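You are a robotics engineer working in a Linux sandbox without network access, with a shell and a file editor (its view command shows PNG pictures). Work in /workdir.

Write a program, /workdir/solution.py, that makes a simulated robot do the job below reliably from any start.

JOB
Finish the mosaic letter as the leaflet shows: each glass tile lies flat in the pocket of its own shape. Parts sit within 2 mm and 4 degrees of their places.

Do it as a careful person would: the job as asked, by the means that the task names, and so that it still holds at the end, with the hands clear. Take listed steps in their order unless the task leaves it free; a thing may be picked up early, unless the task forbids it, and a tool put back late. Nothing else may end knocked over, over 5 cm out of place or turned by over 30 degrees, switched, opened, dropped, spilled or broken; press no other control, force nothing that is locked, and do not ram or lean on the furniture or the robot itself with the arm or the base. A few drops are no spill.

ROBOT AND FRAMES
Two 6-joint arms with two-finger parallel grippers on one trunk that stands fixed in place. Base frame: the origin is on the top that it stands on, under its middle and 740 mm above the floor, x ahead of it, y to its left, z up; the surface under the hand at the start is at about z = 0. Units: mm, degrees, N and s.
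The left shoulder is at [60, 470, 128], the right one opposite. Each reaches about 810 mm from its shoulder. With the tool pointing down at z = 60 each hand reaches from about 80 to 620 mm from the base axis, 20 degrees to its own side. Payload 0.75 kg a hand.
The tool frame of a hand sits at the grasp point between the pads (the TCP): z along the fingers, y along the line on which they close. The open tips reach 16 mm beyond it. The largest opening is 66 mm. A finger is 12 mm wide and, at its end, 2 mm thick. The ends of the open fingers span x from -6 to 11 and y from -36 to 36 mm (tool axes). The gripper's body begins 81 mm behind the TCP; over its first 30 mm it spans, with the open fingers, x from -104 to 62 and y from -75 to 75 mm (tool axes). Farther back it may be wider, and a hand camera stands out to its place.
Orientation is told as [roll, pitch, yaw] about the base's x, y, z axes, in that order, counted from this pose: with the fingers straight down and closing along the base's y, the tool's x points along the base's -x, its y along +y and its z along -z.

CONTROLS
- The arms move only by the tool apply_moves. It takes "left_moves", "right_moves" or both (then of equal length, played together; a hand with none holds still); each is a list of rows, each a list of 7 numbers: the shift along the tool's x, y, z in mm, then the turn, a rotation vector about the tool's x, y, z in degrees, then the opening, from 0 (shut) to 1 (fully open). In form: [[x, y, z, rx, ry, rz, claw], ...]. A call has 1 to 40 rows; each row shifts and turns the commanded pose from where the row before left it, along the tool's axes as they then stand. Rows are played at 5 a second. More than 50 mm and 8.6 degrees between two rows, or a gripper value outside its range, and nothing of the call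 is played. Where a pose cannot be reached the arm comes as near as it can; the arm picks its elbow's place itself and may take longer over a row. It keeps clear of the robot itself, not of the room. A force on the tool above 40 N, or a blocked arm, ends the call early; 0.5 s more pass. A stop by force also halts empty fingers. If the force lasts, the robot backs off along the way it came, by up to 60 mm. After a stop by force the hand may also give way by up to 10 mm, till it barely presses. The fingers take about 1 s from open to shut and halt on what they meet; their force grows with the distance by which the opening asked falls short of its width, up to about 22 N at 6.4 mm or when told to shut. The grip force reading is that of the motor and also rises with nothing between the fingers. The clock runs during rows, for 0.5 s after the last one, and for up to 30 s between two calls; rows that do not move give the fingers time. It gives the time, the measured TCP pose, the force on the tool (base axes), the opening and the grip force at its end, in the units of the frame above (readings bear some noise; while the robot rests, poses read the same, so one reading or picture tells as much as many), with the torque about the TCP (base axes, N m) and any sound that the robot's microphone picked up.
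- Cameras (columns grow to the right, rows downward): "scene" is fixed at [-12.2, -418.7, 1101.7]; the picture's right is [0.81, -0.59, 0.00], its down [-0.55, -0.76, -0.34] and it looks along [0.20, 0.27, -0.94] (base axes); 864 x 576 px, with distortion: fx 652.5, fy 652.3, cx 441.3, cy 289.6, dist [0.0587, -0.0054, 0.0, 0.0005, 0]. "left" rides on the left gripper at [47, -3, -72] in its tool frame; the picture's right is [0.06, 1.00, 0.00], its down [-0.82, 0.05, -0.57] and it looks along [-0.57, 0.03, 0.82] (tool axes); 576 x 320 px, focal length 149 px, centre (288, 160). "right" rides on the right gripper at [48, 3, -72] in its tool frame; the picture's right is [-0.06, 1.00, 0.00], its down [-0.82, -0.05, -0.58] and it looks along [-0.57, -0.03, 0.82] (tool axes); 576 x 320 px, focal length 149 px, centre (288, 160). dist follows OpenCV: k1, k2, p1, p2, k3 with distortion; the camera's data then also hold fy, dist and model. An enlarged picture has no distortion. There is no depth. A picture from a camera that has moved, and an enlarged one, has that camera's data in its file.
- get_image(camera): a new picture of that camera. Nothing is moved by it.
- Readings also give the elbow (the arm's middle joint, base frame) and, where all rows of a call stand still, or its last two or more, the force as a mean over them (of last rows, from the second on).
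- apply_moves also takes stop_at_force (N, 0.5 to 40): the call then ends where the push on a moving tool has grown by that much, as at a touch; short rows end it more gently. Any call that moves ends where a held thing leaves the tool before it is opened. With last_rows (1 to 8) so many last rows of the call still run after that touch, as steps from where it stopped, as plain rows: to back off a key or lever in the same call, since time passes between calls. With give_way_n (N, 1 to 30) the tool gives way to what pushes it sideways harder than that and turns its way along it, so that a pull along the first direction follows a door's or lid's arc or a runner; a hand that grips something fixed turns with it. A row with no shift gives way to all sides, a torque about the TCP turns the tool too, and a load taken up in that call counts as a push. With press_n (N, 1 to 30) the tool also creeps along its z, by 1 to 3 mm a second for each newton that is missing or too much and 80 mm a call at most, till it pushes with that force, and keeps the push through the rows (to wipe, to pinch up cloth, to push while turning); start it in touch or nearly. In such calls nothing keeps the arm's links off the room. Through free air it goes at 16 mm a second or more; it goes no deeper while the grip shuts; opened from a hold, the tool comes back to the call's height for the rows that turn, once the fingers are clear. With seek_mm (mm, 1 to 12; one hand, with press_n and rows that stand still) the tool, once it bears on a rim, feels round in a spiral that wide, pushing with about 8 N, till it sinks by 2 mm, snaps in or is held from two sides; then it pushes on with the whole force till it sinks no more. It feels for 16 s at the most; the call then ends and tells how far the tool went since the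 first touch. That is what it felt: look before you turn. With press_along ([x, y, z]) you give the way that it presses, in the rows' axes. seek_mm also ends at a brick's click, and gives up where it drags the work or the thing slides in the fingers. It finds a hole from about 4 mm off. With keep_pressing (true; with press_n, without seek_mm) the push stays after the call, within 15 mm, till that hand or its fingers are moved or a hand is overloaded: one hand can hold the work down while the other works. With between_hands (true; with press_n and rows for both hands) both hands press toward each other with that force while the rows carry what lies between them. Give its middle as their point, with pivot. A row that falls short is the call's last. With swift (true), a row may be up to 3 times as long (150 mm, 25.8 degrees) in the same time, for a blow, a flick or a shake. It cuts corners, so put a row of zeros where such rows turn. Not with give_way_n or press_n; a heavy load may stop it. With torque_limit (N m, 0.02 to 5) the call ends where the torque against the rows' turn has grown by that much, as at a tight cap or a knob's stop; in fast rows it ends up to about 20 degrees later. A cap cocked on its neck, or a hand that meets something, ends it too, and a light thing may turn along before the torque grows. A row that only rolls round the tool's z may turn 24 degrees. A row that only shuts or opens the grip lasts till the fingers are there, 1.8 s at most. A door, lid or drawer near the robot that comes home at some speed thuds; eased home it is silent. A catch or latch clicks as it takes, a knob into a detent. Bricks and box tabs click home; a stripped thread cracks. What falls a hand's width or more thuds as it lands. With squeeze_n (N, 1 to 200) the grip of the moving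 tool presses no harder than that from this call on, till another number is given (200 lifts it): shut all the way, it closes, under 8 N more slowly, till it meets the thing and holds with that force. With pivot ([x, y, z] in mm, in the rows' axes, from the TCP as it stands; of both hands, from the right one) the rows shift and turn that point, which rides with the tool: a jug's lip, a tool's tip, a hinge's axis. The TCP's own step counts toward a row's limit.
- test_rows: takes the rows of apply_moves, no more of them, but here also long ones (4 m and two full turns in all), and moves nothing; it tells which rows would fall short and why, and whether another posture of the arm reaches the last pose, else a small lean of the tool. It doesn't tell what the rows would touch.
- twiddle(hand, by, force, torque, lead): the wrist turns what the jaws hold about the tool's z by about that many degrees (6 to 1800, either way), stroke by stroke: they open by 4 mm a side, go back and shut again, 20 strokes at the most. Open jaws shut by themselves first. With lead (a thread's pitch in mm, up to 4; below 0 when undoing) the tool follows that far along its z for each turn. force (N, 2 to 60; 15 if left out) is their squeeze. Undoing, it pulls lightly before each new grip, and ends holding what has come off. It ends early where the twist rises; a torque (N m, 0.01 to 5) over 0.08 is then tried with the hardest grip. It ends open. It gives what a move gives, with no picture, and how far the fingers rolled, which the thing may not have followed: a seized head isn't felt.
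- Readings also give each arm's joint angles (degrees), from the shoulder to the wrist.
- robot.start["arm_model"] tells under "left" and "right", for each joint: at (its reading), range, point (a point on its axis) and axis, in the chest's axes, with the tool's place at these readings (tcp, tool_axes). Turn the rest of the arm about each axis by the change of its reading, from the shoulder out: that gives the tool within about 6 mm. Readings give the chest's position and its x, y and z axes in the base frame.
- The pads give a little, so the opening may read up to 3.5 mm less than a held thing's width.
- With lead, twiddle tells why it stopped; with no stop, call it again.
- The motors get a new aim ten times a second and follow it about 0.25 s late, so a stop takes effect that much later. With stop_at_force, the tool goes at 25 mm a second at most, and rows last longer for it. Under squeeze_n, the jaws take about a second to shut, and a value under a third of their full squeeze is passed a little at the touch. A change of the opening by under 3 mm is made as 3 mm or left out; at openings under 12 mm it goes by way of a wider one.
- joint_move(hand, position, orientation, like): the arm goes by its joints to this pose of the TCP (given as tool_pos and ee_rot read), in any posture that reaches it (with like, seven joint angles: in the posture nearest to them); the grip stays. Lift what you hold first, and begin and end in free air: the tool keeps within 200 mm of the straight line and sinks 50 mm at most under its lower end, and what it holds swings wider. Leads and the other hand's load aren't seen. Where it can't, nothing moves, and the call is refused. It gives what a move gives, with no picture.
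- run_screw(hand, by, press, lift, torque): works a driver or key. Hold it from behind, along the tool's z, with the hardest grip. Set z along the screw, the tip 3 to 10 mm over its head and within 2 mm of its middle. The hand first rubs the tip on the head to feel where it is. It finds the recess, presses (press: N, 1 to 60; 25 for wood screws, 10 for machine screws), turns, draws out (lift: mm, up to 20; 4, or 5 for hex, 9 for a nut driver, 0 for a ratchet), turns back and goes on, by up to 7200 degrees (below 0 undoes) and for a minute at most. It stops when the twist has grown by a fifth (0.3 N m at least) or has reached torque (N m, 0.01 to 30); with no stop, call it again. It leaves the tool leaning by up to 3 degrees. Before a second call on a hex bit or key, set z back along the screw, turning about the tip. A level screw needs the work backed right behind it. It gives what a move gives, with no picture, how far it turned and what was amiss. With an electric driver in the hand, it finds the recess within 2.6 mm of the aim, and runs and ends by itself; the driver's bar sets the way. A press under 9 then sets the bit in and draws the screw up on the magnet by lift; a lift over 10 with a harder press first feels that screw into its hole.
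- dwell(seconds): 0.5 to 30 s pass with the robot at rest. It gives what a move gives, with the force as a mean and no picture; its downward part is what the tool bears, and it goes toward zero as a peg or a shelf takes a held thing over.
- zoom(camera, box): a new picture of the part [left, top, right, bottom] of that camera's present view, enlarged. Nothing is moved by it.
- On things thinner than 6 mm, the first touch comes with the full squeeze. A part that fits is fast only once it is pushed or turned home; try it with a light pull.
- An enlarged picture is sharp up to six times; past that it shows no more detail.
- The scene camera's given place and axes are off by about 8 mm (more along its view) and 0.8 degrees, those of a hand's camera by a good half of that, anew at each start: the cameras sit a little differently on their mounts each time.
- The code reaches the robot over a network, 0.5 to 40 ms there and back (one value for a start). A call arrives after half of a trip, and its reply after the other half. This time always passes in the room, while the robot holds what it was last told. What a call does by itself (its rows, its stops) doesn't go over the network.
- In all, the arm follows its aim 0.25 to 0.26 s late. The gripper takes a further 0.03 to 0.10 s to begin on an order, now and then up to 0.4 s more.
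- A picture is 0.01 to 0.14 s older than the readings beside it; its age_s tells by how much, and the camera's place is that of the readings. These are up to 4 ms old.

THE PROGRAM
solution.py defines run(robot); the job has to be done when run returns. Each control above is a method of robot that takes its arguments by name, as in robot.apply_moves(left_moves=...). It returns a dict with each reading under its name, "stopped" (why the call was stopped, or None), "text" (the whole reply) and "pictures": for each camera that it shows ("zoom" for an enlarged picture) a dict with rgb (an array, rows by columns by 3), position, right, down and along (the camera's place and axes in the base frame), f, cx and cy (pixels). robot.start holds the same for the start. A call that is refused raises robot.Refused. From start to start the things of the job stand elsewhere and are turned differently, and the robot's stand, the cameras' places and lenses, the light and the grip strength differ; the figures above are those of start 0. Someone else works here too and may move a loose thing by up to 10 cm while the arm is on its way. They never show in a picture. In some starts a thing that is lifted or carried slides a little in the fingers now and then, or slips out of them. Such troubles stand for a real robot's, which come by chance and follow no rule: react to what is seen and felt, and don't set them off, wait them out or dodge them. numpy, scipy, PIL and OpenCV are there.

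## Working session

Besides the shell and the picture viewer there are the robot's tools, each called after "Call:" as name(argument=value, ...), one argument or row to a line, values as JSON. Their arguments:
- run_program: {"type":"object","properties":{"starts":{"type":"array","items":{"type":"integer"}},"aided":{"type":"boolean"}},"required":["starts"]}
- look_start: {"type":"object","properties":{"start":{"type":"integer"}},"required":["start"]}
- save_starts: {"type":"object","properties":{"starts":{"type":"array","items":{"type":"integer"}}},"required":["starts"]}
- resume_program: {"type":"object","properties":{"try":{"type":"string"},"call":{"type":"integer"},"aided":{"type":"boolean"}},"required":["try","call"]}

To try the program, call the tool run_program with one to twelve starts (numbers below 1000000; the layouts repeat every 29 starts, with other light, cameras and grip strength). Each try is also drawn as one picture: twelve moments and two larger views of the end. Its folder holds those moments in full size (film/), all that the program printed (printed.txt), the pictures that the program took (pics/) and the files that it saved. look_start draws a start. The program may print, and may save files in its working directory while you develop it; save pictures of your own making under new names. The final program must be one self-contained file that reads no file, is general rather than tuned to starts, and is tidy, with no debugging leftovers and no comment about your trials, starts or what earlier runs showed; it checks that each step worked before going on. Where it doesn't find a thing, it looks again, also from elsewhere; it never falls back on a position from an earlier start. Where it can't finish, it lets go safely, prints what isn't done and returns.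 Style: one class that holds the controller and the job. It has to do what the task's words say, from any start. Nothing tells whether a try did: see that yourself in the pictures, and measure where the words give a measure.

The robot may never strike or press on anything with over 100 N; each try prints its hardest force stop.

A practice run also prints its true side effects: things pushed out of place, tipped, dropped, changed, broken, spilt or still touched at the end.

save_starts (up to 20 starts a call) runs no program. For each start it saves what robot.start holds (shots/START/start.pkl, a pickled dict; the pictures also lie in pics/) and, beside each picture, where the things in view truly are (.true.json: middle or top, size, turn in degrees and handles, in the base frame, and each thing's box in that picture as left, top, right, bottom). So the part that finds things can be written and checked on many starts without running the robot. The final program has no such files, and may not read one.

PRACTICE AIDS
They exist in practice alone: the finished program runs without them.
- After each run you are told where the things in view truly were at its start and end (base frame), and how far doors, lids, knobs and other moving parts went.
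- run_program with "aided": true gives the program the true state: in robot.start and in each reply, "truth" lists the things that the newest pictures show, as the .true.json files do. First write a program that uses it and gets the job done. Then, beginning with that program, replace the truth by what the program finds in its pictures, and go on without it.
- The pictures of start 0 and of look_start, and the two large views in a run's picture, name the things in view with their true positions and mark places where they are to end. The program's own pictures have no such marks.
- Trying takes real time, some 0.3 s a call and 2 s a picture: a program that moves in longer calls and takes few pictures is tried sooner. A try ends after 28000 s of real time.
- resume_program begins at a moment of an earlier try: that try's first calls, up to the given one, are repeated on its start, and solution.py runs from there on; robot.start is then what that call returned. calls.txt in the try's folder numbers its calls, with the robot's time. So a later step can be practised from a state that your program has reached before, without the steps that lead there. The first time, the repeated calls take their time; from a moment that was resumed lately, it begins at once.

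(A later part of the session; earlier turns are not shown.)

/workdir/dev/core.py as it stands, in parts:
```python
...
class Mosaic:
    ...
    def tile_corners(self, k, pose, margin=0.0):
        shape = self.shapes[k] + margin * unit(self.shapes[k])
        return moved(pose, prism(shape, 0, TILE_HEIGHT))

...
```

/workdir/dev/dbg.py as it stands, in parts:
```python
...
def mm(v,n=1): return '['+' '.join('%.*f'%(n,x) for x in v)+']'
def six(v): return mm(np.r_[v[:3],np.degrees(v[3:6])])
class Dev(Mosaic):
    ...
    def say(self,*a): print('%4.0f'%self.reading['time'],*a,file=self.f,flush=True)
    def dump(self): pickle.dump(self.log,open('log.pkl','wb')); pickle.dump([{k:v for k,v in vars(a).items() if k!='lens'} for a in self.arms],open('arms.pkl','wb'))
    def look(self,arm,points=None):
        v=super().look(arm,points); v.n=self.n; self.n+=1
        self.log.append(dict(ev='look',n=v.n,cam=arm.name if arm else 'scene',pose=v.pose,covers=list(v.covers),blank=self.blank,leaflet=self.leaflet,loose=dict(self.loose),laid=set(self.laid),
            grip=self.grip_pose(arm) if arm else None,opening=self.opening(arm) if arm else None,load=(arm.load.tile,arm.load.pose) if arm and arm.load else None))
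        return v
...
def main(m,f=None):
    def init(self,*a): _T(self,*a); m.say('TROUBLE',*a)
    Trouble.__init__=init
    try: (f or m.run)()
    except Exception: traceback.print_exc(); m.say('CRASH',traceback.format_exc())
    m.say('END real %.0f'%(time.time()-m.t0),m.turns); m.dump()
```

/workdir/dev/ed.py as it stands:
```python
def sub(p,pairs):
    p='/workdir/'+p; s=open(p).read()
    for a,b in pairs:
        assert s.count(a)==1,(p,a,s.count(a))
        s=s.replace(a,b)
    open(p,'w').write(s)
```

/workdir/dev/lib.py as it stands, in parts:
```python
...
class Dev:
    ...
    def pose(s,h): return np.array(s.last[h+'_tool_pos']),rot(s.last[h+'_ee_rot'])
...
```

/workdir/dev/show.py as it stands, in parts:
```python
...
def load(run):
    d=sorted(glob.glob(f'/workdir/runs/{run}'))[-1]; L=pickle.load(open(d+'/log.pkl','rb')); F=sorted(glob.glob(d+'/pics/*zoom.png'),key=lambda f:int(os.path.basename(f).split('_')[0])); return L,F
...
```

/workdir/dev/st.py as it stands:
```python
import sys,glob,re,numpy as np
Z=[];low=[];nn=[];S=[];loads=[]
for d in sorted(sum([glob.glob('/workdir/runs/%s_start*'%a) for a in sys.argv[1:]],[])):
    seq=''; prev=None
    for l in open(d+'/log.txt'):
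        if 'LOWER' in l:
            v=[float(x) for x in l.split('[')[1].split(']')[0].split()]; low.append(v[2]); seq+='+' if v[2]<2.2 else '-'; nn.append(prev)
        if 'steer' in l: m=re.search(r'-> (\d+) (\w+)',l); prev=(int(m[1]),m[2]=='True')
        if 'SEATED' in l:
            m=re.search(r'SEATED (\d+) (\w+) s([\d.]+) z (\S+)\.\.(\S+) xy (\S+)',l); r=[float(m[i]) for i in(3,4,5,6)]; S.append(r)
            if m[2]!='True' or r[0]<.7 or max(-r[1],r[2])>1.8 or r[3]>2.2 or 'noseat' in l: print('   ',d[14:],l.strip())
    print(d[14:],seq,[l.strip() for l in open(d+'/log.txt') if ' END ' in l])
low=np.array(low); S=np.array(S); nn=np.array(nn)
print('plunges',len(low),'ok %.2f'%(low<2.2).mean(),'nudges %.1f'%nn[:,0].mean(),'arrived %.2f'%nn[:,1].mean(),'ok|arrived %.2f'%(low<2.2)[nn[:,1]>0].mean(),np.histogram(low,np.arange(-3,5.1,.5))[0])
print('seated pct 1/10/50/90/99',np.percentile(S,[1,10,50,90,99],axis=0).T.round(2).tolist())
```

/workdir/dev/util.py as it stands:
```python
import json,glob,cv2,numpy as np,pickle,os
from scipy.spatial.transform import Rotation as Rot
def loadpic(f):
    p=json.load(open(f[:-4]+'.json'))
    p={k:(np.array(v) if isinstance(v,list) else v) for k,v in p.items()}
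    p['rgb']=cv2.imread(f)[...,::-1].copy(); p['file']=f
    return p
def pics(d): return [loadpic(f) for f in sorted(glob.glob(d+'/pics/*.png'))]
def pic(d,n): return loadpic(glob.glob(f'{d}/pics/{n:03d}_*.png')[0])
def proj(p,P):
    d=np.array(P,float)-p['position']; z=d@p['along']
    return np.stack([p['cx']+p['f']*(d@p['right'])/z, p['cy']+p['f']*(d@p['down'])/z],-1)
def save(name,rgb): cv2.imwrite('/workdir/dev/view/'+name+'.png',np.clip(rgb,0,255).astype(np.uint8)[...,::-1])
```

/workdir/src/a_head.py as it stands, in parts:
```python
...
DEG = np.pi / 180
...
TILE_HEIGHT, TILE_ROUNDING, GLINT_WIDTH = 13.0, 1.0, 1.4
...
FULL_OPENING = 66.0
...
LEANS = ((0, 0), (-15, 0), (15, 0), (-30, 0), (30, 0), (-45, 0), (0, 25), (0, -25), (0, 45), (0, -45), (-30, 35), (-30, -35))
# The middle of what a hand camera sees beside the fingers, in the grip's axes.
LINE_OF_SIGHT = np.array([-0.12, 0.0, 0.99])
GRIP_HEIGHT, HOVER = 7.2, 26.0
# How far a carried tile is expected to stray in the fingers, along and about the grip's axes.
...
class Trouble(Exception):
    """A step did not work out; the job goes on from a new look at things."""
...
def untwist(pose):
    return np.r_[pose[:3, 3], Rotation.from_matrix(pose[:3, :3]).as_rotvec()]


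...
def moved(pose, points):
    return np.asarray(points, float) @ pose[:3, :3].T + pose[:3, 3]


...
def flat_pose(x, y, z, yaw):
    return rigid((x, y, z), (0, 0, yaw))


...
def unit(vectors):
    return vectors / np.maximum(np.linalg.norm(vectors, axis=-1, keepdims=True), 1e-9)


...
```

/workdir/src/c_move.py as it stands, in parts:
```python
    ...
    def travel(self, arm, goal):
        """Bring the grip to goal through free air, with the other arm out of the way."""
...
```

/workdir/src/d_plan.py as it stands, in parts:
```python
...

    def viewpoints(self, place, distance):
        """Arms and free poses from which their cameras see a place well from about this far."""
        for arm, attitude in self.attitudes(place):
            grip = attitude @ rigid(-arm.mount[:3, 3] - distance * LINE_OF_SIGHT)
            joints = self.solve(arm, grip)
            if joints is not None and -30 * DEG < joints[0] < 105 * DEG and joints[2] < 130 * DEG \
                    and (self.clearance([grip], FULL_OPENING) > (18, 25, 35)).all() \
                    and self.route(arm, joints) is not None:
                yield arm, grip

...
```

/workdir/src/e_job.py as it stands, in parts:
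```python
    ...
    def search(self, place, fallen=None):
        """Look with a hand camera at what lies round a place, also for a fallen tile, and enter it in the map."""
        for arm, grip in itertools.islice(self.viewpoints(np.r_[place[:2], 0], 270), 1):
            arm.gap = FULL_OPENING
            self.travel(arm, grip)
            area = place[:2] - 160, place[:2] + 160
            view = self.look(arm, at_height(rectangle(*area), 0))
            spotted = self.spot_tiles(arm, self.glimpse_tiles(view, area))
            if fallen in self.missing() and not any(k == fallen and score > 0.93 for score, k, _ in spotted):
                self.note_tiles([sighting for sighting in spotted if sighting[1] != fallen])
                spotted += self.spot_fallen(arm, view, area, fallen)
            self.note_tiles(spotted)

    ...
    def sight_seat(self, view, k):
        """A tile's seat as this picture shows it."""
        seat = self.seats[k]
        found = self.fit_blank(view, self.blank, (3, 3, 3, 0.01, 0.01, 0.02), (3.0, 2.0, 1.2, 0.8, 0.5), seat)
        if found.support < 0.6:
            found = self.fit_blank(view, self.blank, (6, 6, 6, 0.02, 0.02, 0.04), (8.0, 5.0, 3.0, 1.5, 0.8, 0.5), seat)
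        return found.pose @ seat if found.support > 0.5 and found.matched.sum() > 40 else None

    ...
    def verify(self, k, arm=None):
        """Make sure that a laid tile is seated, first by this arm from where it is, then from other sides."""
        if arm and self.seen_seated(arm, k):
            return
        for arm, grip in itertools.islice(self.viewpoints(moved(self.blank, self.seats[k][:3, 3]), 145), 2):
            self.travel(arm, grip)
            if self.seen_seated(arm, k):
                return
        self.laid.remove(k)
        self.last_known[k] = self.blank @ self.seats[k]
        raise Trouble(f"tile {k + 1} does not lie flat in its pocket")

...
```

```bash
cd /workdir && grep -n "" runs/027_start11/log.txt | tail -90
```

```text
703:1258 RECOVER 4 [193 -5 43]
704:1260    route n8 zmax 79 mid-room 33 0.0s
705:1260    route n7 zmax 77 mid-room 35 0.0s
706:1263    fit #232 orange s0.94 n72 z 25.7 tilt 0.3 d [-0.2 0.0 -0.2 -0.1 0.2 0.2]
707:1263    load True [-5.0 -0.2 1.3 0.4 3.1 0.6] open 41.0/42.2 seen 0.76
708:1265    steer [1.1 0.6 0.7 0.3 -0.1 0.4] -> 0 True 0.5 
709:1266    lower [-1.3 -1.5 0.3 -0.6 0.1 -0.4] F [-0.8, -7.9, 6.9]
710:1268   search [84 -122]
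711:1273   spot #233-233 glimpse 4:0.98(82,-124) 0s
712:1273   spot #234-234 close 4:1.00(82,-124) 1s
713:1273 PLAN 4 orange [82 -124 0] right lean 0 stage 0 tilt 0 cost 0.3  (1s; real 1515)
714:1276    fit #235 orange s1.00 n86 z 0.3 tilt 0.0 d [-0.1 -0.0 0.3 0.0 -0.0 -0.4]
715:1277    steer [0.8 1.3 -7.2 -0.2 -0.0 -0.3] -> 1 True 0.5 [0.6 -0.7 -0.8 -0.1 -0.1 0.4]
716:1281    steer [-0.5 1.2 -0.3 0.2 -0.1 0.1] -> 3 True 0.6 [-0.3 -0.1 -0.6 -0.1 -0.1 0.0]
717:1282    fit #236 orange s0.98 n65 z 0.9 tilt 0.1 d [-0.0 0.5 0.9 0.1 -0.1 0.2]
718:1282    load True [1.2 -0.1 0.5 0.2 0.0 -0.2] open 41.2/42.2 seen 0.77
719:1284    route n8 zmax 75 mid-room 27 0.0s
720:1286    fit #237 orange s1.00 n66 z 44.5 tilt 0.4 d [0.8 0.9 -1.5 -0.1 0.1 0.2]
721:1286    load True [-0.0 -0.0 2.0 0.2 0.2 -0.4] open 41.2/42.2 seen 0.77
722:1286    fit #237 pocket s0.97 n28 z -0.0 tilt 0.1 d [-1.5 -0.0 -0.0 0.0 0.1 -1.1]
723:1286 TROUBLE pocket 5 is not seen
724:1286 RECOVER 4 [189 -12 54]
725:1288    route n7 zmax 83 mid-room 24 0.0s
726:1288    route n7 zmax 83 mid-room 23 0.0s
727:1292    fit #238 orange s0.97 n91 z 27.6 tilt 2.2 d [0.2 0.2 -0.2 1.6 -1.5 0.2]
728:1292    load True [-0.1 0.0 2.3 0.2 -2.1 -0.6] open 41.2/42.2 seen 0.77
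729:1293    steer [0.6 -2.3 -2.3 -0.3 -0.2 0.1] -> 0 True 0.9 
730:1294    lower [-0.7 0.5 -0.4 -0.8 0.3 -0.1] F [-0.4, -9.3, 6.3]
731:1297   search [69 -120]
732:1298   spot #239-239 glimpse 4:0.97(69,-121) 0s
733:1298   spot #240-240 close 4:1.00(69,-121) 1s
734:1298 PLAN 4 orange [69 -121 0] right lean 12 stage 0 tilt 0 cost 0.3  (1s; real 1548)
735:1305    fit #241 orange s1.00 n103 z 0.0 tilt 0.0 d [-0.0 -0.2 0.0 -0.0 0.0 0.2]
736:1306    steer [-0.6 -1.5 -14.8 -1.2 -0.1 0.5] -> 1 True 0.6 [-0.9 -0.3 0.1 -0.1 0.1 0.2]
737:1307    steer [-0.4 0.8 -0.3 0.0 0.1 0.0] -> 0 True 0.9 
738:1308    fit #242 orange s1.00 n97 z 0.3 tilt 0.2 d [0.4 0.4 0.3 -0.2 -0.1 0.9]
739:1308    load True [1.6 -0.2 -0.9 0.0 0.1 -0.6] open 41.2/42.2 seen 0.78
740:1310    route n8 zmax 76 mid-room 28 0.1s
741:1312    fit #243 orange s0.97 n65 z 47.7 tilt 0.4 d [0.1 -0.1 0.1 0.0 0.0 -0.1]
742:1312    load True [1.6 -0.0 -1.0 0.0 0.0 -0.4] open 41.2/42.2 seen 0.78
743:1312    fit #243 pocket s0.98 n49 z -0.3 tilt 0.1 d [-1.7 0.0 -0.3 0.0 0.1 -1.0]
744:1314    steer [-1.8 1.8 -2.9 0.4 -0.1 -1.0] -> 2 True 1.2 [-0.6 -0.4 -4.6 -0.4 -0.1 0.0]
745:1324    steer [-0.5 0.3 -0.3 0.2 0.1 -0.4] -> 10 False 2.8 [0.9 0.9 2.1 0.1 -0.0 0.0]
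746:1326    LOWER [-0.4 -0.9 4.6 0.2 0.0 -0.2] F [-1.7, -0.9, 11.9]
747:1327    fit #244 orange s1.00 n63 z 37.0 tilt 0.4 d [-1.3 -2.0 0.4 0.1 0.1 -0.7]
748:1327    load True [-0.6 0.4 -1.9 0.0 -0.0 0.3] open 41.2/42.2 seen 0.73
749:1327    fit #244 pocket s0.98 n65 z 1.1 tilt 0.1 d [-1.6 -0.4 1.1 0.1 0.0 -0.9]
750:1332    steer [-0.7 -1.0 -1.3 -0.5 0.2 -0.2] -> 5 True 0.6 [0.1 0.2 0.4 -0.3 -0.1 0.2]
751:1334    LOWER [0.5 -0.2 0.7 0.3 0.1 -0.2] F [0.7, 2.3, 4.8]
752:1336    fit #245 pocket s1.00 n43 z -0.1 tilt 0.0 d [-1.4 -0.1 -0.1 -0.0 -0.0 -0.8]
753:1336    fit #245 orange s0.92 n79 z 26.9 tilt 0.0 d [0.2 -0.3 -0.0 0.0 -0.0 -0.0]
754:1336    fit #245 orange s0.99 n85 z 26.3 tilt 0.5 d [-0.1 0.1 -0.6 0.5 -0.2 -0.3]
755:1336    SEATED 4 True s0.99 z -0.8..-0.4 xy 0.3 
756:1342    fit #246 pocket s0.99 n84 z -0.4 tilt 0.0 d [-1.5 0.3 -0.4 0.0 0.0 -1.0]
757:1342    fit #246 orange s1.00 n86 z 26.7 tilt 0.0 d [-0.3 -0.7 -0.0 -0.0 0.0 0.1]
758:1342    fit #246 orange s1.00 n86 z 26.5 tilt 0.4 d [-0.0 -0.0 -0.2 -0.3 0.2 -0.0]
759:1342    SEATED 4 True s1.00 z -0.3..-0.1 xy 0.7 
760:1343    fit #247 pocket s0.99 n91 z 0.1 tilt 0.0 d [-1.6 -0.2 0.1 -0.0 0.0 -0.9]
761:1343    fit #247 green s0.57 n49 z 27.1 tilt 0.0 d [-0.5 -0.4 0.0 -0.0 -0.0 -0.2]
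762:1343    fit #247 green s1.00 n86 z 25.0 tilt 1.0 d [-0.5 -0.1 -2.1 -0.8 0.4 0.0]
763:1343    SEATED 5 True s1.00 z -2.4..-1.8 xy 1.0 
764:1344    fit #248 pocket s1.00 n63 z 0.3 tilt 0.1 d [-1.6 -0.4 0.3 -0.1 -0.1 -0.8]
765:1344    fit #248 red s0.99 n88 z 27.1 tilt 0.1 d [-0.0 -0.5 -0.0 -0.0 0.0 -0.4]
766:1344    fit #248 red s1.00 n89 z 26.7 tilt 0.4 d [-0.1 0.1 -0.5 0.4 0.3 -0.1]
767:1344    SEATED 6 True s1.00 z -0.7..-0.3 xy 0.5 
768:1345    fit #249 pocket s0.97 n86 z -0.0 tilt 0.1 d [-1.5 -0.2 -0.0 0.0 0.1 -1.0]
769:1345    fit #249 white s0.74 n80 z 27.0 tilt 0.1 d [-0.1 -0.7 -0.0 -0.0 0.0 -0.0]
770:1345    fit #249 white s0.97 n105 z 26.1 tilt 1.3 d [0.3 -0.3 -0.9 -0.7 -1.2 -0.0]
771:1345    SEATED 7 True s0.97 z -1.7..-0.4 xy 1.0 
772:1347    fit #250 pocket s0.99 n151 z -0.0 tilt 0.1 d [-1.4 0.1 -0.0 -0.1 0.1 -1.0]
773:1347    fit #250 blue s1.00 n115 z 27.1 tilt 0.1 d [-1.1 -0.3 -0.0 -0.0 -0.0 -0.1]
774:1347    fit #250 blue s1.00 n115 z 26.8 tilt 1.0 d [0.1 -0.1 -0.2 -0.5 -0.9 -0.0]
775:1347    SEATED 8 True s1.00 z -0.7..0.4 xy 1.1 
776:1348    fit #251 pocket s0.99 n135 z -0.0 tilt 0.1 d [-1.4 -0.0 -0.0 -0.0 0.1 -1.0]
777:1348    fit #251 yellow s0.97 n90 z 27.0 tilt 0.1 d [0.0 -0.6 -0.0 -0.0 0.0 -0.0]
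778:1348    fit #251 yellow s1.00 n93 z 26.2 tilt 0.5 d [-0.1 -0.1 -0.8 -0.2 0.3 -0.0]
779:1348    SEATED 9 True s1.00 z -1.0..-0.7 xy 0.6 
780:1350    fit #252 pocket s1.00 n123 z -0.1 tilt 0.1 d [-1.4 0.2 -0.1 0.0 0.0 -1.0]
781:1350    fit #252 red s1.00 n91 z 26.8 tilt 0.1 d [-0.1 0.2 -0.0 -0.0 0.0 -0.2]
782:1350    fit #252 red s1.00 n91 z 26.7 tilt 1.0 d [-0.2 -0.2 -0.1 -0.8 0.6 -0.2]
783:1350    SEATED 10 True s1.00 z -0.6..0.2 xy 0.5 
784:1351    fit #253 pocket s0.97 n115 z -0.2 tilt 0.0 d [-1.5 -0.3 -0.2 0.0 0.0 -1.0]
785:1351    fit #253 orange s0.56 n50 z 26.8 tilt 0.0 d [0.6 -0.4 0.0 0.0 0.0 -0.3]
786:1351    fit #253 orange s1.00 n90 z 28.8 tilt 0.7 d [0.3 0.1 1.9 0.1 -0.7 -0.1]
787:1351    SEATED 11 False s1.00 z 1.7..2.2 xy 1.1 
788:1354    fit #254 pocket s1.00 n153 z -0.0 tilt 0.0 d [-1.6 -0.1 -0.0 -0.0 0.0 -1.0]
789:1354    fit #254 orange s0.82 n74 z 27.0 tilt 0.0 d [0.6 -0.3 0.0 0.0 0.0 -0.1]
790:1354    fit #254 orange s0.91 n82 z 27.8 tilt 2.1 d [0.3 0.2 0.8 1.5 -1.6 -0.3]
791:1354    SEATED 11 True s0.91 z -0.3..1.7 xy 1.2 
792:1356 END real 1628 [4, 3, 8, 4, 14, 4, 3, 3, 7, 4, 5, 3]
```

```bash
cd /workdir/dev && python3 show.py 2 027_start11 188 189 190 191 && ls ../runs
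```

```text
002_start1
004_start2
005_start3
006_start3
007_start7
008_start12
008_start3
009_start6
010_start12
010_start19
010_start27
011_start1
011_start10
011_start12
011_start3
012_start1
012_start10
012_start12
012_start3
013_start12
013_start3
014_start3
015_start1
015_start10
015_start12
015_start3
016_start12
017_start12
018_start1
018_start10
018_start23
018_start25
018_start27
018_start3
019_start0
019_start1
019_start16
019_start25
019_start27
019_start8
020_start25
021_start25
022_start15
022_start16
022_start18
022_start24
022_start25
022_start28
023_start10
023_start12
023_start19
023_start23
023_start3
023_start6
024_start1004
024_start1013
024_start1021
024_start1030
025_start10
025_start12
025_start19
025_start3
026_start12
026_start14
026_start23
026_start6
027_start11
027_start20
027_start26
027_start5
```

View /workdir/dev/view/s.png

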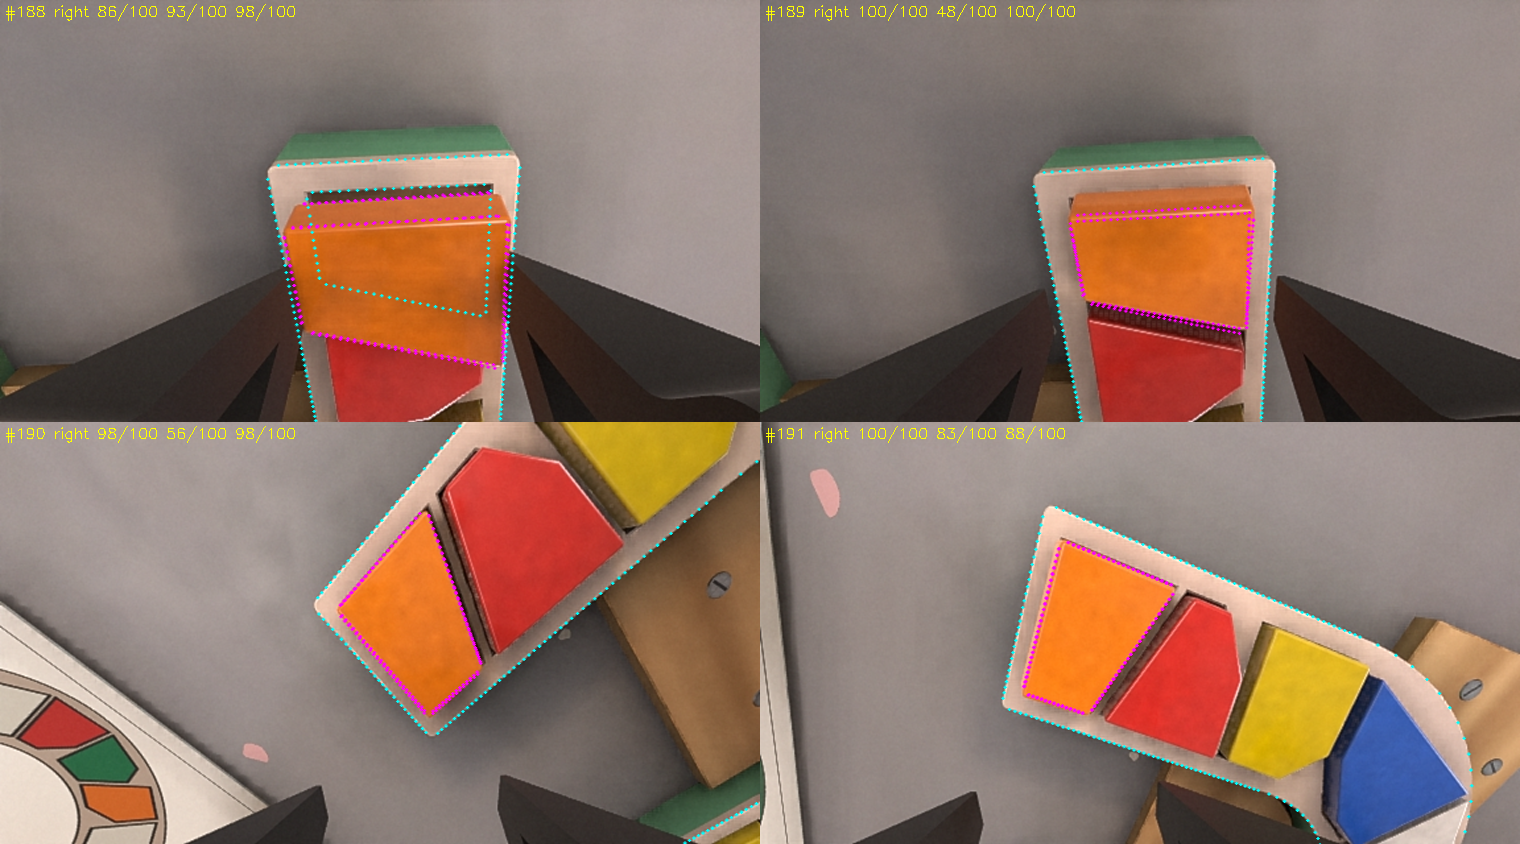

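```bash
cd /workdir && grep -n -B22 -A3 "SEATED 11" runs/027_start11/log.txt | head -60; ls runs/027_start11
```

```text
535-1019 TROUBLE dropped on purpose
536-1019 RECOVER 11 [397 -318 101]
537-1021   search [397 -318]
538-1023   spot #184-184 glimpse 11:0.77(413,-317) 0s
539-1023   spot #185-185 close 11:1.00(413,-317) 1s
540-1023 PLAN 11 orange [413 -317 0] right lean 0 stage 0 tilt 0 cost 0.0  (0s; real 1215)
541-1028    fit #186 orange s1.00 n94 z 0.3 tilt 0.0 d [0.5 0.3 0.3 0.0 0.0 -0.1]
542-1029    steer [1.1 -0.3 -6.6 0.2 -0.0 -0.8] -> 1 True 0.6 [-0.9 -0.4 -0.4 0.1 0.0 -0.3]
543-1031    steer [2.1 -0.3 1.2 -0.1 -0.1 0.2] -> 1 True 0.6 [-0.2 -0.7 -0.6 -0.1 0.2 0.2]
544-1033    fit #187 orange s0.95 n63 z -0.9 tilt 0.0 d [0.1 1.2 -0.9 0.0 -0.0 -0.1]
545-1033    load True [-0.7 -0.4 1.3 -0.1 -0.3 -0.1] open 39.3/40.5 seen 0.73
546-1034    route n8 zmax 70 mid-room 32 0.0s
547-1036    fit #188 orange s0.86 n79 z 46.8 tilt 0.9 d [0.1 -0.2 -0.1 0.0 0.9 0.5]
548-1036    fit #188 orange s0.94 n86 z 47.9 tilt 2.3 d [0.2 -0.4 1.0 0.0 2.4 0.1]
549-1036    load True [-0.4 -0.2 1.4 -0.1 -1.2 -0.5] open 39.3/40.5 seen 0.71
550-1036    fit #188 pocket s0.99 n80 z 0.5 tilt 0.0 d [-1.0 0.1 0.5 -0.0 0.0 -1.0]
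551-1038    steer [-4.0 0.1 -1.3 0.4 -0.9 -1.2] -> 1 True 0.5 [0.1 -0.9 -1.7 0.0 0.2 -0.2]
552-1045    steer [3.6 -0.1 3.8 0.1 -0.6 0.3] -> 7 True 1.2 [-0.2 0.4 0.5 0.2 0.6 -0.1]
553-1047    LOWER [0.8 -0.1 1.8 -0.2 -0.6 0.1] F [-5.1, -8.4, 6.2]
554-1049    fit #189 pocket s1.00 n92 z 0.2 tilt 0.0 d [-1.7 -0.1 0.2 -0.0 0.0 -0.9]
555-1049    fit #189 orange s0.49 n44 z 27.2 tilt 0.0 d [-0.5 -0.0 0.0 -0.0 -0.0 -0.1]
556-1049    fit #189 orange s1.00 n90 z 28.3 tilt 11.0 d [2.2 -0.5 1.1 -0.6 -11.0 -0.4]
557:1049    SEATED 11 False s1.00 z -2.5..4.0 xy 2.0 
558-1054    fit #190 pocket s0.98 n120 z -0.0 tilt 0.1 d [-1.2 -0.0 -0.0 0.0 -0.1 -1.0]
559-1054    fit #190 orange s0.57 n51 z 27.0 tilt 0.1 d [0.7 -0.4 0.0 0.0 0.0 -0.4]
560-1054    fit #190 orange s0.99 n89 z 29.1 tilt 0.5 d [0.3 0.1 2.1 0.0 -0.4 -0.1]
561:1054    SEATED 11 False s0.99 z 2.0..2.3 xy 1.1 
562-1056    fit #191 pocket s1.00 n153 z -0.1 tilt 0.0 d [-1.7 0.0 -0.1 -0.0 0.0 -1.0]
563-1056    fit #191 orange s0.83 n75 z 26.9 tilt 0.0 d [0.7 -0.4 0.0 0.0 0.0 -0.2]
564-1056    fit #191 orange s0.89 n80 z 27.6 tilt 1.8 d [0.3 0.2 0.7 1.3 -1.3 -0.3]
565:1056    SEATED 11 True s0.89 z -0.1..1.5 xy 1.1 
566-1060    fit #192 pocket s1.00 n102 z -0.6 tilt 0.1 d [-0.9 1.4 -0.6 0.0 -0.0 -1.1]
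567-1060    fit #192 green s0.55 n58 z 26.5 tilt 0.1 d [-0.3 -0.7 -0.0 0.0 0.0 -0.0]
568-1060    fit #192 green s1.00 n105 z 24.7 tilt 0.4 d [-0.2 0.3 -1.8 0.3 0.3 0.1]
--
765-1344    fit #248 red s0.99 n88 z 27.1 tilt 0.1 d [-0.0 -0.5 -0.0 -0.0 0.0 -0.4]
766-1344    fit #248 red s1.00 n89 z 26.7 tilt 0.4 d [-0.1 0.1 -0.5 0.4 0.3 -0.1]
767-1344    SEATED 6 True s1.00 z -0.7..-0.3 xy 0.5 
768-1345    fit #249 pocket s0.97 n86 z -0.0 tilt 0.1 d [-1.5 -0.2 -0.0 0.0 0.1 -1.0]
769-1345    fit #249 white s0.74 n80 z 27.0 tilt 0.1 d [-0.1 -0.7 -0.0 -0.0 0.0 -0.0]
770-1345    fit #249 white s0.97 n105 z 26.1 tilt 1.3 d [0.3 -0.3 -0.9 -0.7 -1.2 -0.0]
771-1345    SEATED 7 True s0.97 z -1.7..-0.4 xy 1.0 
772-1347    fit #250 pocket s0.99 n151 z -0.0 tilt 0.1 d [-1.4 0.1 -0.0 -0.1 0.1 -1.0]
773-1347    fit #250 blue s1.00 n115 z 27.1 tilt 0.1 d [-1.1 -0.3 -0.0 -0.0 -0.0 -0.1]
774-1347    fit #250 blue s1.00 n115 z 26.8 tilt 1.0 d [0.1 -0.1 -0.2 -0.5 -0.9 -0.0]
775-1347    SEATED 8 True s1.00 z -0.7..0.4 xy 1.1 
776-1348    fit #251 pocket s0.99 n135 z -0.0 tilt 0.1 d [-1.4 -0.0 -0.0 -0.0 0.1 -1.0]
777-1348    fit #251 yellow s0.97 n90 z 27.0 tilt 0.1 d [0.0 -0.6 -0.0 -0.0 0.0 -0.0]
778-1348    fit #251 yellow s1.00 n93 z 26.2 tilt 0.5 d [-0.1 -0.1 -0.8 -0.2 0.3 -0.0]
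779-1348    SEATED 9 True s1.00 z -1.0..-0.7 xy 0.6 
780-1350    fit #252 pocket s1.00 n123 z -0.1 tilt 0.1 d [-1.4 0.2 -0.1 0.0 0.0 -1.0]
781-1350    fit #252 red s1.00 n91 z 26.8 tilt 0.1 d [-0.1 0.2 -0.0 -0.0 0.0 -0.2]
782-1350    fit #252 red s1.00 n91 z 26.7 tilt 1.0 d [-0.2 -0.2 -0.1 -0.8 0.6 -0.2]
783-1350    SEATED 10 True s1.00 z -0.6..0.2 xy 0.5 
784-1351    fit #253 pocket s0.97 n115 z -0.2 tilt 0.0 d [-1.5 -0.3 -0.2 0.0 0.0 -1.0]
785-1351    fit #253 orange s0.56 n50 z 26.8 tilt 0.0 d [0.6 -0.4 0.0 0.0 0.0 -0.3]
786-1351    fit #253 orange s1.00 n90 z 28.8 tilt 0.7 d [0.3 0.1 1.9 0.1 -0.7 -0.1]
787:1351    SEATED 11 False s1.00 z 1.7..2.2 xy 1.1 
788-1354    fit #254 pocket s1.00 n153 z -0.0 tilt 0.0 d [-1.6 -0.1 -0.0 -0.0 0.0 -1.0]
789-1354    fit #254 orange s0.82 n74 z 27.0 tilt 0.0 d [0.6 -0.3 0.0 0.0 0.0 -0.1]
arms.pkl
calls.txt
film
film.png
log.pkl
log.txt
pics
printed.txt
solution.py
```

```bash
cd /workdir/dev && python3 st.py 019 022 023 025 026 027 | cut -c1-170; head -c 1500 ../runs/027_start11/printed.txt; ls ../shots/0/pics; python3 -c "
import json,glob
f=sorted(glob.glob('/workdir/shots/0/pics/*scene.true.json'))[0]; print(json.dumps(json.load(open(f)))[:900])"
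```

```text
    019_start0 316    SEATED 5 True s1.00 z -1.9..-1.4 xy 0.3
    019_start0 585    SEATED 5 True s1.00 z -2.2..-1.9 xy 0.5
019_start0 ++++++++++++ ['596 END real 759 [2, 2, 2, 2, 3, 3, 2, 2, 4, 6, 3, 2]']
    019_start1 250    SEATED 3 True s0.43 z 5.4..32.6 xy 12.4
    019_start1 786    SEATED 3 True s0.63 z 4.4..26.9 xy 6.8
019_start1 ++++++-+++-+++ ['807 END real 1131 [2, 2, 2, 2, 2, 2, 2, 2, 2, 4, 3, 6]']
    019_start16 164    SEATED 0 True s0.90 z -2.1..-0.8 xy 0.6
    019_start16 1052    SEATED 2 False s0.34 z -3.2..17.9 xy 11.1
    019_start16 1054    SEATED 2 False s0.11 z -7.1..15.2 xy 18.5
019_start16 -++++-++++++++ ['1223 END real 1673 [2, 2, 13, 1, 1, 1, 5, 1, 2, 3, 2, 3]']
019_start25  ['265 END real 408 [13, 0, 0, 0, 0, 0, 0, 0, 0, 0, 0, 0]']
    019_start27 204    SEATED 2 False s0.82 z -3.6..6.1 xy 1.2
    019_start27 307    SEATED 3 False s0.98 z 0.8..3.3 xy 2.4
    019_start27 687    SEATED 0 True s0.98 z -2.3..-1.5 xy 0.6
    019_start27 694    SEATED 5 True s0.95 z -2.3..-1.4 xy 0.4
019_start27 ++++++++++++ ['713 END real 949 [3, 2, 3, 5, 2, 3, 3, 4, 2, 3, 3, 2]']
    019_start8 604    SEATED 0 True s0.96 z -2.3..-1.1 xy 0.8
    019_start8 611    SEATED 5 True s0.99 z -2.7..-2.2 xy 0.6
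019_start8 ++++++++++---++ ['623 END real 862 [3, 2, 3, 2, 3, 2, 2, 2, 2, 2, 2, 3]']
    022_start15 347    SEATED 5 True s1.00 z -2.3..-1.1 xy 0.6
    022_start15 623    SEATED 5 True s1.00 z -2.1..-1.6 xy 0.5
022_start15 +++++++-+++++ ['644 END real 959 [3, 2, 3, 2, 2, 2, 2, 3, 2, 3, 2, 2]']
    022_start16 185    SEATED 0 True s0.98 z -2.1..-1.1 xy 1.0
    022_start16 670    SEATED 5 True s1.00 z -2.2..-1.8 xy 0.9
022_start16 ++++++++++++ ['680 END real 1064 [2, 2, 2, 2, 2, 2, 3, 2, 2, 3, 3, 2]']
    022_start18 115    SEATED 0 True s0.93 z -2.1..-1.9 xy 0.3
    022_start18 317    SEATED 5 True s1.00 z -2.2..-1.7 xy 1.2
    022_start18 392    SEATED 6 True s0.88 z -2.1..-1.0 xy 1.2
    022_start18 665    SEATED 0 True s0.95 z -3.4..-2.0 xy 0.5
    022_start18 672    SEATED 5 True s0.90 z -2.6..-2.4 xy 0.4
022_start18 ++++++---++++-++ ['683 END real 1091 [2, 2, 3, 2, 3, 2, 3, 6, 2, 2, 2, 2]']
    022_start24 348    SEATED 7 True s1.00 z -2.0..-1.6 xy 0.7
    022_start24 558    SEATED 0 True s1.00 z -2.1..-0.9 xy 0.7
    022_start24 565    SEATED 5 True s0.99 z -2.1..-1.5 xy 1.0
022_start24 ++++++++-++++ ['582 END real 923 [3, 2, 3, 2, 2, 2, 2, 2, 3, 3, 3, 2]']
    022_start25 147    SEATED 0 True s1.00 z -2.1..-0.9 xy 0.5
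    022_start25 550    SEATED 0 True s1.00 z -1.9..-1.1 xy 0.8
    022_start25 558    SEATED 5 True s1.00 z -2.4..-2.1 xy 0.7
022_start25 ++++++++++++ ['568 END real 880 [3, 2, 2, 2, 2, 2, 3, 2, 3, 3, 3, 2]']
    022_start28 303    SEATED 5 True s1.00 z -2.0..-1.7 xy 1.0
    022_start28 474    SEATED 10 False s1.00 z 2.4..4.1 xy 2.7
    022_start28 476    SEATED 10 False s0.86 z 2.9..3.3 xy 2.9
    022_start28 484    SEATED 10 False s1.00 z -1.0..5.7 xy 3.5
    022_start28 645    SEATED 0 True s1.00 z -3.2..-2.1 xy 0.6
    022_start28 651    SEATED 5 True s0.90 z -3.3..-3.1 xy 0.3
022_start28 +++++++++++++ ['678 END real 1035 [3, 2, 3, 2, 2, 2, 2, 2, 2, 2, 9, 2]']
023_start10  ['524 END real 736 [17, 0, 0, 0, 0, 0, 0, 0, 0, 0, 0, 0]']
023_start12 ++ ['872 END real 1263 [5, 3, 17, 0, 0, 0, 0, 0, 0, 0, 0, 0]']
023_start19 ++++-+ ['813 END real 1063 [4, 2, 6, 5, 2, 17, 0, 0, 0, 0, 0, 0]']
023_start23 ++++++++ ['794 END real 980 [3, 2, 3, 2, 3, 2, 3, 3, 17, 0, 0, 0]']
023_start3 + ['649 END real 1030 [3, 17, 0, 0, 0, 0, 0, 0, 0, 0, 0, 0]']
    023_start6 1132    SEATED 9 True s1.00 z -1.9..-0.1 xy 0.7
    023_start6 1274    SEATED 0 True s1.00 z -2.0..-0.6 xy 0.6
    023_start6 1281    SEATED 5 True s0.97 z -2.5..-2.4 xy 0.7
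023_start6 +++++++-++++++ ['1301 END real 1570 [10, 3, 5, 6, 10, 5, 5, 5, 4, 4, 4, 3]']
    025_start10 360    SEATED 1 True s0.85 z -2.3..0.4 xy 0.2
    025_start10 1658    SEATED 8 True s0.99 z -2.1..-0.4 xy 0.5
    025_start10 2059    SEATED 11 True s0.99 z -2.2..-0.1 xy 0.8
    025_start10 2073    SEATED 5 True s0.91 z -2.1..-1.7 xy 0.4
025_start10 ++++++++++++ ['2088 END real 2744 [6, 5, 12, 24, 4, 4, 3, 3, 5, 3, 5, 8]']
025_start12 +++++ ['574 END real 788 [3, 3, 6, 3, 2, 31, 0, 0, 0, 0, 0, 0]']
    025_start19 1070    SEATED 0 True s0.90 z -2.8..-1.2 xy 0.5
    025_start19 1077    SEATED 5 True s0.86 z -2.0..-1.7 xy 0.6
025_start19 ++++++++++-++ ['1095 END real 1481 [4, 3, 3, 4, 3, 4, 6, 4, 3, 5, 5, 3]']
    025_start3 1355    SEATED 5 True s0.98 z -2.0..-1.3 xy 0.2
025_start3 +++++++++++----+ ['1370 END real 1911 [7, 6, 4, 9, 6, 3, 3, 3, 3, 4, 5, 3]']
    026_start12 1000    SEATED 5 True s0.99 z -2.0..-1.3 xy 0.4
026_start12 ++++++++++++ ['1020 END real 1281 [4, 4, 4, 4, 3, 8, 4, 3, 4, 4, 5, 3]']
    026_start14 377    SEATED 3 False s0.85 z 1.5..4.0 xy 1.7
    026_start14 1149    SEATED 5 True s0.92 z -2.2..-1.8 xy 0.5
    026_start14 1695    SEATED 0 True s1.00 z -2.7..-0.7 xy 0.6
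    026_start14 1702    SEATED 5 True s0.99 z -2.2..-1.9 xy 0.5
    026_start14 1706    SEATED 8 True s0.99 z -1.9..-0.3 xy 0.7
026_start14 +++-+++-++++++ ['1714 END real 2122 [6, 3, 4, 3, 11, 28, 5, 3, 4, 6, 3, 4]']
    026_start23 960    SEATED 9 True s1.00 z -1.9..-0.5 xy 1.2
    026_start23 1272    SEATED 11 True s1.00 z -1.9..0.3 xy 0.6
    026_start23 1280    SEATED 0 True s0.96 z -3.0..-1.4 xy 0.4
    026_start23 1286    SEATED 5 True s0.97 z -3.1..-2.6 xy 0.2
026_start23 ++++++++++++ ['1300 END real 1677 [5, 4, 4, 3, 4, 3, 6, 3, 10, 4, 10, 4]']
026_start6 ----+++++ ['1392 END real 2070 [6, 3, 3, 3, 2, 31, 0, 0, 0, 0, 0, 0]']
    027_start11 1049    SEATED 11 False s1.00 z -2.5..4.0 xy 2.0
    027_start11 1054    SEATED 11 False s0.99 z 2.0..2.3 xy 1.1
    027_start11 1060    SEATED 0 True s1.00 z -2.0..-1.6 xy 0.4
    027_start11 1067    SEATED 4 False s0.90 z 3.2..3.9 xy 2.8
    027_start11 1070    SEATED 4 False s0.98 z 0.1..7.9 xy 4.5
    027_start11 1343    SEATED 5 True s1.00 z -2.4..-1.8 xy 1.0
    027_start11 1351    SEATED 11 False s1.00 z 1.7..2.2 xy 1.1
027_start11 ++++++++++++--+ ['1356 END real 1628 [4, 3, 8, 4, 14, 4, 3, 3, 7, 4, 5, 3]']
    027_start20 881    SEATED 5 True s1.00 z -2.8..-2.0 xy 1.3
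    027_start20 1368    SEATED 0 True s0.98 z -2.1..-1.1 xy 0.5
    027_start20 1375    SEATED 5 True s1.00 z -2.7..-2.0 xy 0.9
027_start20 ++++++++++++ ['1390 END real 1672 [8, 3, 4, 3, 5, 8, 3, 3, 3, 6, 8, 3]']
    027_start26 151    SEATED 0 True s0.93 z -2.0..-1.1 xy 0.9
    027_start26 892    SEATED 9 True s1.00 z -1.9..-0.5 xy 0.8
    027_start26 953    SEATED 10 False s0.99 z -1.9..-0.1 xy 7.2
    027_start26 1124    SEATED 11 False s0.80 z 5.8..7.9 xy 1.1
    027_start26 1136    SEATED 0 True s1.00 z -2.6..-1.4 xy 0.3
    027_start26 1142    SEATED 5 True s1.00 z -2.6..-2.0 xy 0.7
027_start26 +++++++-++++-+ ['1159 END real 1414 [4, 3, 4, 4, 4, 4, 4, 4, 4, 6, 4, 8]']
    027_start5 938    SEATED 7 True s1.00 z -2.2..-1.7 xy 0.5
    027_start5 1217    SEATED 0 True s1.00 z -2.5..-1.4 xy 0.8
    027_start5 1224    SEATED 5 True s0.98 z -2.9..-2.3 xy 0.4
027_start5 +-+++++++++++ ['1239 END real 1444 [4, 3, 9, 4, 8, 4, 5, 4, 5, 3, 4, 3]']
plunges 324 ok 0.90 nudges 5.1 arrived 0.90 ok|arrived 0.91 [ 0  0  9 27 80 75 55 29  9  8  2 11  8  7  0  2]
seated pct 1/10/50/90/99 [[0.83, 0.93, 1.0, 1.0, 1.0], [-3.14, -1.9, -0.9, -0.2, 2.16], [-2.14, -1.1, -0.2, 0.5, 6.84], [0.16, 0.3, 0.6, 1.1, 3.91]]
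dropped on purpose; looking again
dropped on purpose; looking again
dropped on purpose; looking again
dropped on purpose; looking again
dropped on purpose; looking again
dropped on purpose; looking again
dropped on purpose; looking again
dropped on purpose; looking again
dropped on purpose; looking again
dropped on purpose; looking again
dropped on purpose; looking again
dropped on purpose; looking again
tile 5 does not lie flat in its pocket; looking again
pocket 5 is not seen; looking again
the right arm stopped in row 8 (right hand): the held thing left the tool; the commanded pose is now the measured one; looking again
pocket 5 is not seen; looking again
pocket 5 is not seen; looking again
pocket 5 is not seen; looking again
All twelve tiles lie flat in their pockets.
000_left.json
000_left.png
000_left.true.json
000_right.json
000_right.png
000_right.true.json
000_scene.json
000_scene.png
000_scene.true.json
{"time_s": 0.0, "things": [{"name": "glass tile", "centre": [76.0, -296.0, 7.0], "size": [41.0, 46.0, 13.0], "yaw": 21.0, "tilt": 0, "foot_top_z": [0.0, 13.0], "box": [414, 401, 442, 437]}, {"name": "glass tile", "centre": [155.0, 204.0, 7.0], "size": [41.0, 43.0, 13.0], "yaw": 114.0, "tilt": 0, "foot_top_z": [0.0, 13.0], "box": [298, 163, 330, 184]}, {"name": "glass tile", "centre": [132.0, -43.0, 7.0], "size": [41.0, 32.0, 13.0], "yaw": 88.0, "tilt": 0, "foot_top_z": [0.0, 13.0], "box": [366, 271, 389, 297]}, {"name": "glass tile", "centre": [270.0, 376.0, 7.0], "size": [48.0, 51.0, 13.0], "yaw": -116.0, "tilt": 0, "foot_top_z": [0.0, 13.0], "box": [304, 69, 331, 94]}, {"name": "glass tile", "centre": [536.0, -406.0, 7.0], "size": [52.0, 39.0, 13.0], "yaw": -118.0, "tilt": 0, "foot_top_z": [0.0, 13.0], "box": [671, 303, 698, 332]}, {"name": "glass tile", "centre":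 [288.0, 114.0, 7.0], 
```

```bash
cd /workdir && cp -r src dev/src_v4 && cd dev && python3 - <<'E'
from ed import sub
sub('src/a_head.py',[('''# The middle of what a hand camera sees beside the fingers, in the grip's axes.
LINE_OF_SIGHT = np.array([-0.12, 0.0, 0.99])
''','''# Lines of sight of a hand camera, in the grip's axes: past the fingers, and between them.
PAST_FINGERS, BETWEEN_FINGERS = np.array([-0.12, 0.0, 0.99]), np.array([-0.57, 0.0, 0.82])
''')])
sub('src/d_plan.py',[('''    def viewpoints(self, place, distance):
        """Arms and free poses from which their cameras see a place well from about this far."""''','''    def viewpoints(self, place, sight):
        """Arms and free poses from which their cameras have a place at the end of this line of sight."""'''),
('- distance * LINE_OF_SIGHT)','- sight)')])
sub('src/e_job.py',[('np.r_[place[:2], 0], 270)','np.r_[place[:2], 0], 270 * PAST_FINGERS)'),
('self.seats[k][:3, 3]), 145)','self.seats[k][:3, 3]), 145 * PAST_FINGERS)'),
('found.matched.sum() > 40 else None','found.matched.sum() > 20 else None')])
E
cat > s8.py <<'E'
class Mis(Dev):
    tries={}; err=np.eye(4); bad=False
    def sight_seat(self,v,k):
        s=super().sight_seat(v,k)
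        return s if s is None or not self.bad else s@self.err
    def lower(self,arm,goal,b):
        r=super().lower(arm,goal,b); self.left=r
        if self.bad and b==2.5:
            self.look(arm,self.tile_corners(arm.load.tile,self.blank@self.seats[arm.load.tile],50)); self.held=self.n-1
            return np.zeros(3)
        if b==2.5: self.look(arm,self.tile_corners(arm.load.tile,self.blank@self.seats[arm.load.tile],50)); self.held=self.n-1
        return r
    def lay(self,arm):
        k=arm.load.tile; R=self.R; self.tries[k]=self.tries.get(k,0)+1
        self.bad=self.tries[k]<=2
        a=R.uniform(0,6.28); d=R.uniform(1.3,3.2); y=0
        if R.random()<.25: d=R.uniform(0,1); y=R.choice([-1,1])*R.uniform(3,7)*DEG
        self.err=flat_pose(d*np.cos(a),d*np.sin(a),0,y)
        try: super().lay(arm)
        finally: self.say('MISLAY',self.bad,six(untwist(self.err))); self.bad=False
    def verify(self,k,arm=None):
        seat=self.blank@self.seats[k]; place=moved(seat,(0,0,TILE_HEIGHT)); ns=[]; rays=[]; first=arm is not None
        def shot(arm):
            v=self.look(arm,self.tile_corners(k,seat,50)); ns.append(v.n); rays.append(unit(v.pose[:3,3]-place))
        if arm: shot(arm)
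        for arm,grip in self.viewpoints(place,150*BETWEEN_FINGERS):
            ray=unit(moved(grip,arm.mount[:3,3])-place)
            if .6<ray[2]<.9 and all(ray@r<.86 for r in rays):
                arm.gap=FULL_OPENING; self.travel(arm,grip); shot(arm)
                if len(ns)>=3: break
        T=min([t for t in self.truth if t['name']=='glass tile'],key=lambda t:np.linalg.norm(np.array(t['centre'][:2])-place[:2]))
        ok=T['tilt']<2 and T['foot_top_z'][1]<41 and np.linalg.norm(np.array(T['centre'][:2])-place[:2])<25
        self.log.append(dict(ev='verify',k=k,ns=ns,truth=T,ok=ok,first=first,left=self.left if first else None,held=self.held if first else None))
        self.say('VERIFY',k,ns,ok,T['tilt'],T['foot_top_z'],mm(self.left) if first else ''); self.dump()
        if not ok:
            self.laid.remove(k); self.last_known[k]=seat; raise Trouble('not flat')
class Spy:
    def __init__(s,r): s.r=r
    def __getattr__(s,n): return getattr(s.r,n)
    def zoom(s,**k):
        r=s.r.zoom(**k); s.m.truth=r['truth']; return r
def run(robot):
    s=Spy(robot); m=Mis(s); s.m=m; m.R=np.random.default_rng(int(robot.start['left_tool_pos'][0]*10)); main(m)
E
cd .. && bash dev/build.sh dev/dbg.py dev/s8.py && python3 -c "import solution"
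```

```text
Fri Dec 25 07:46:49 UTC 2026
```

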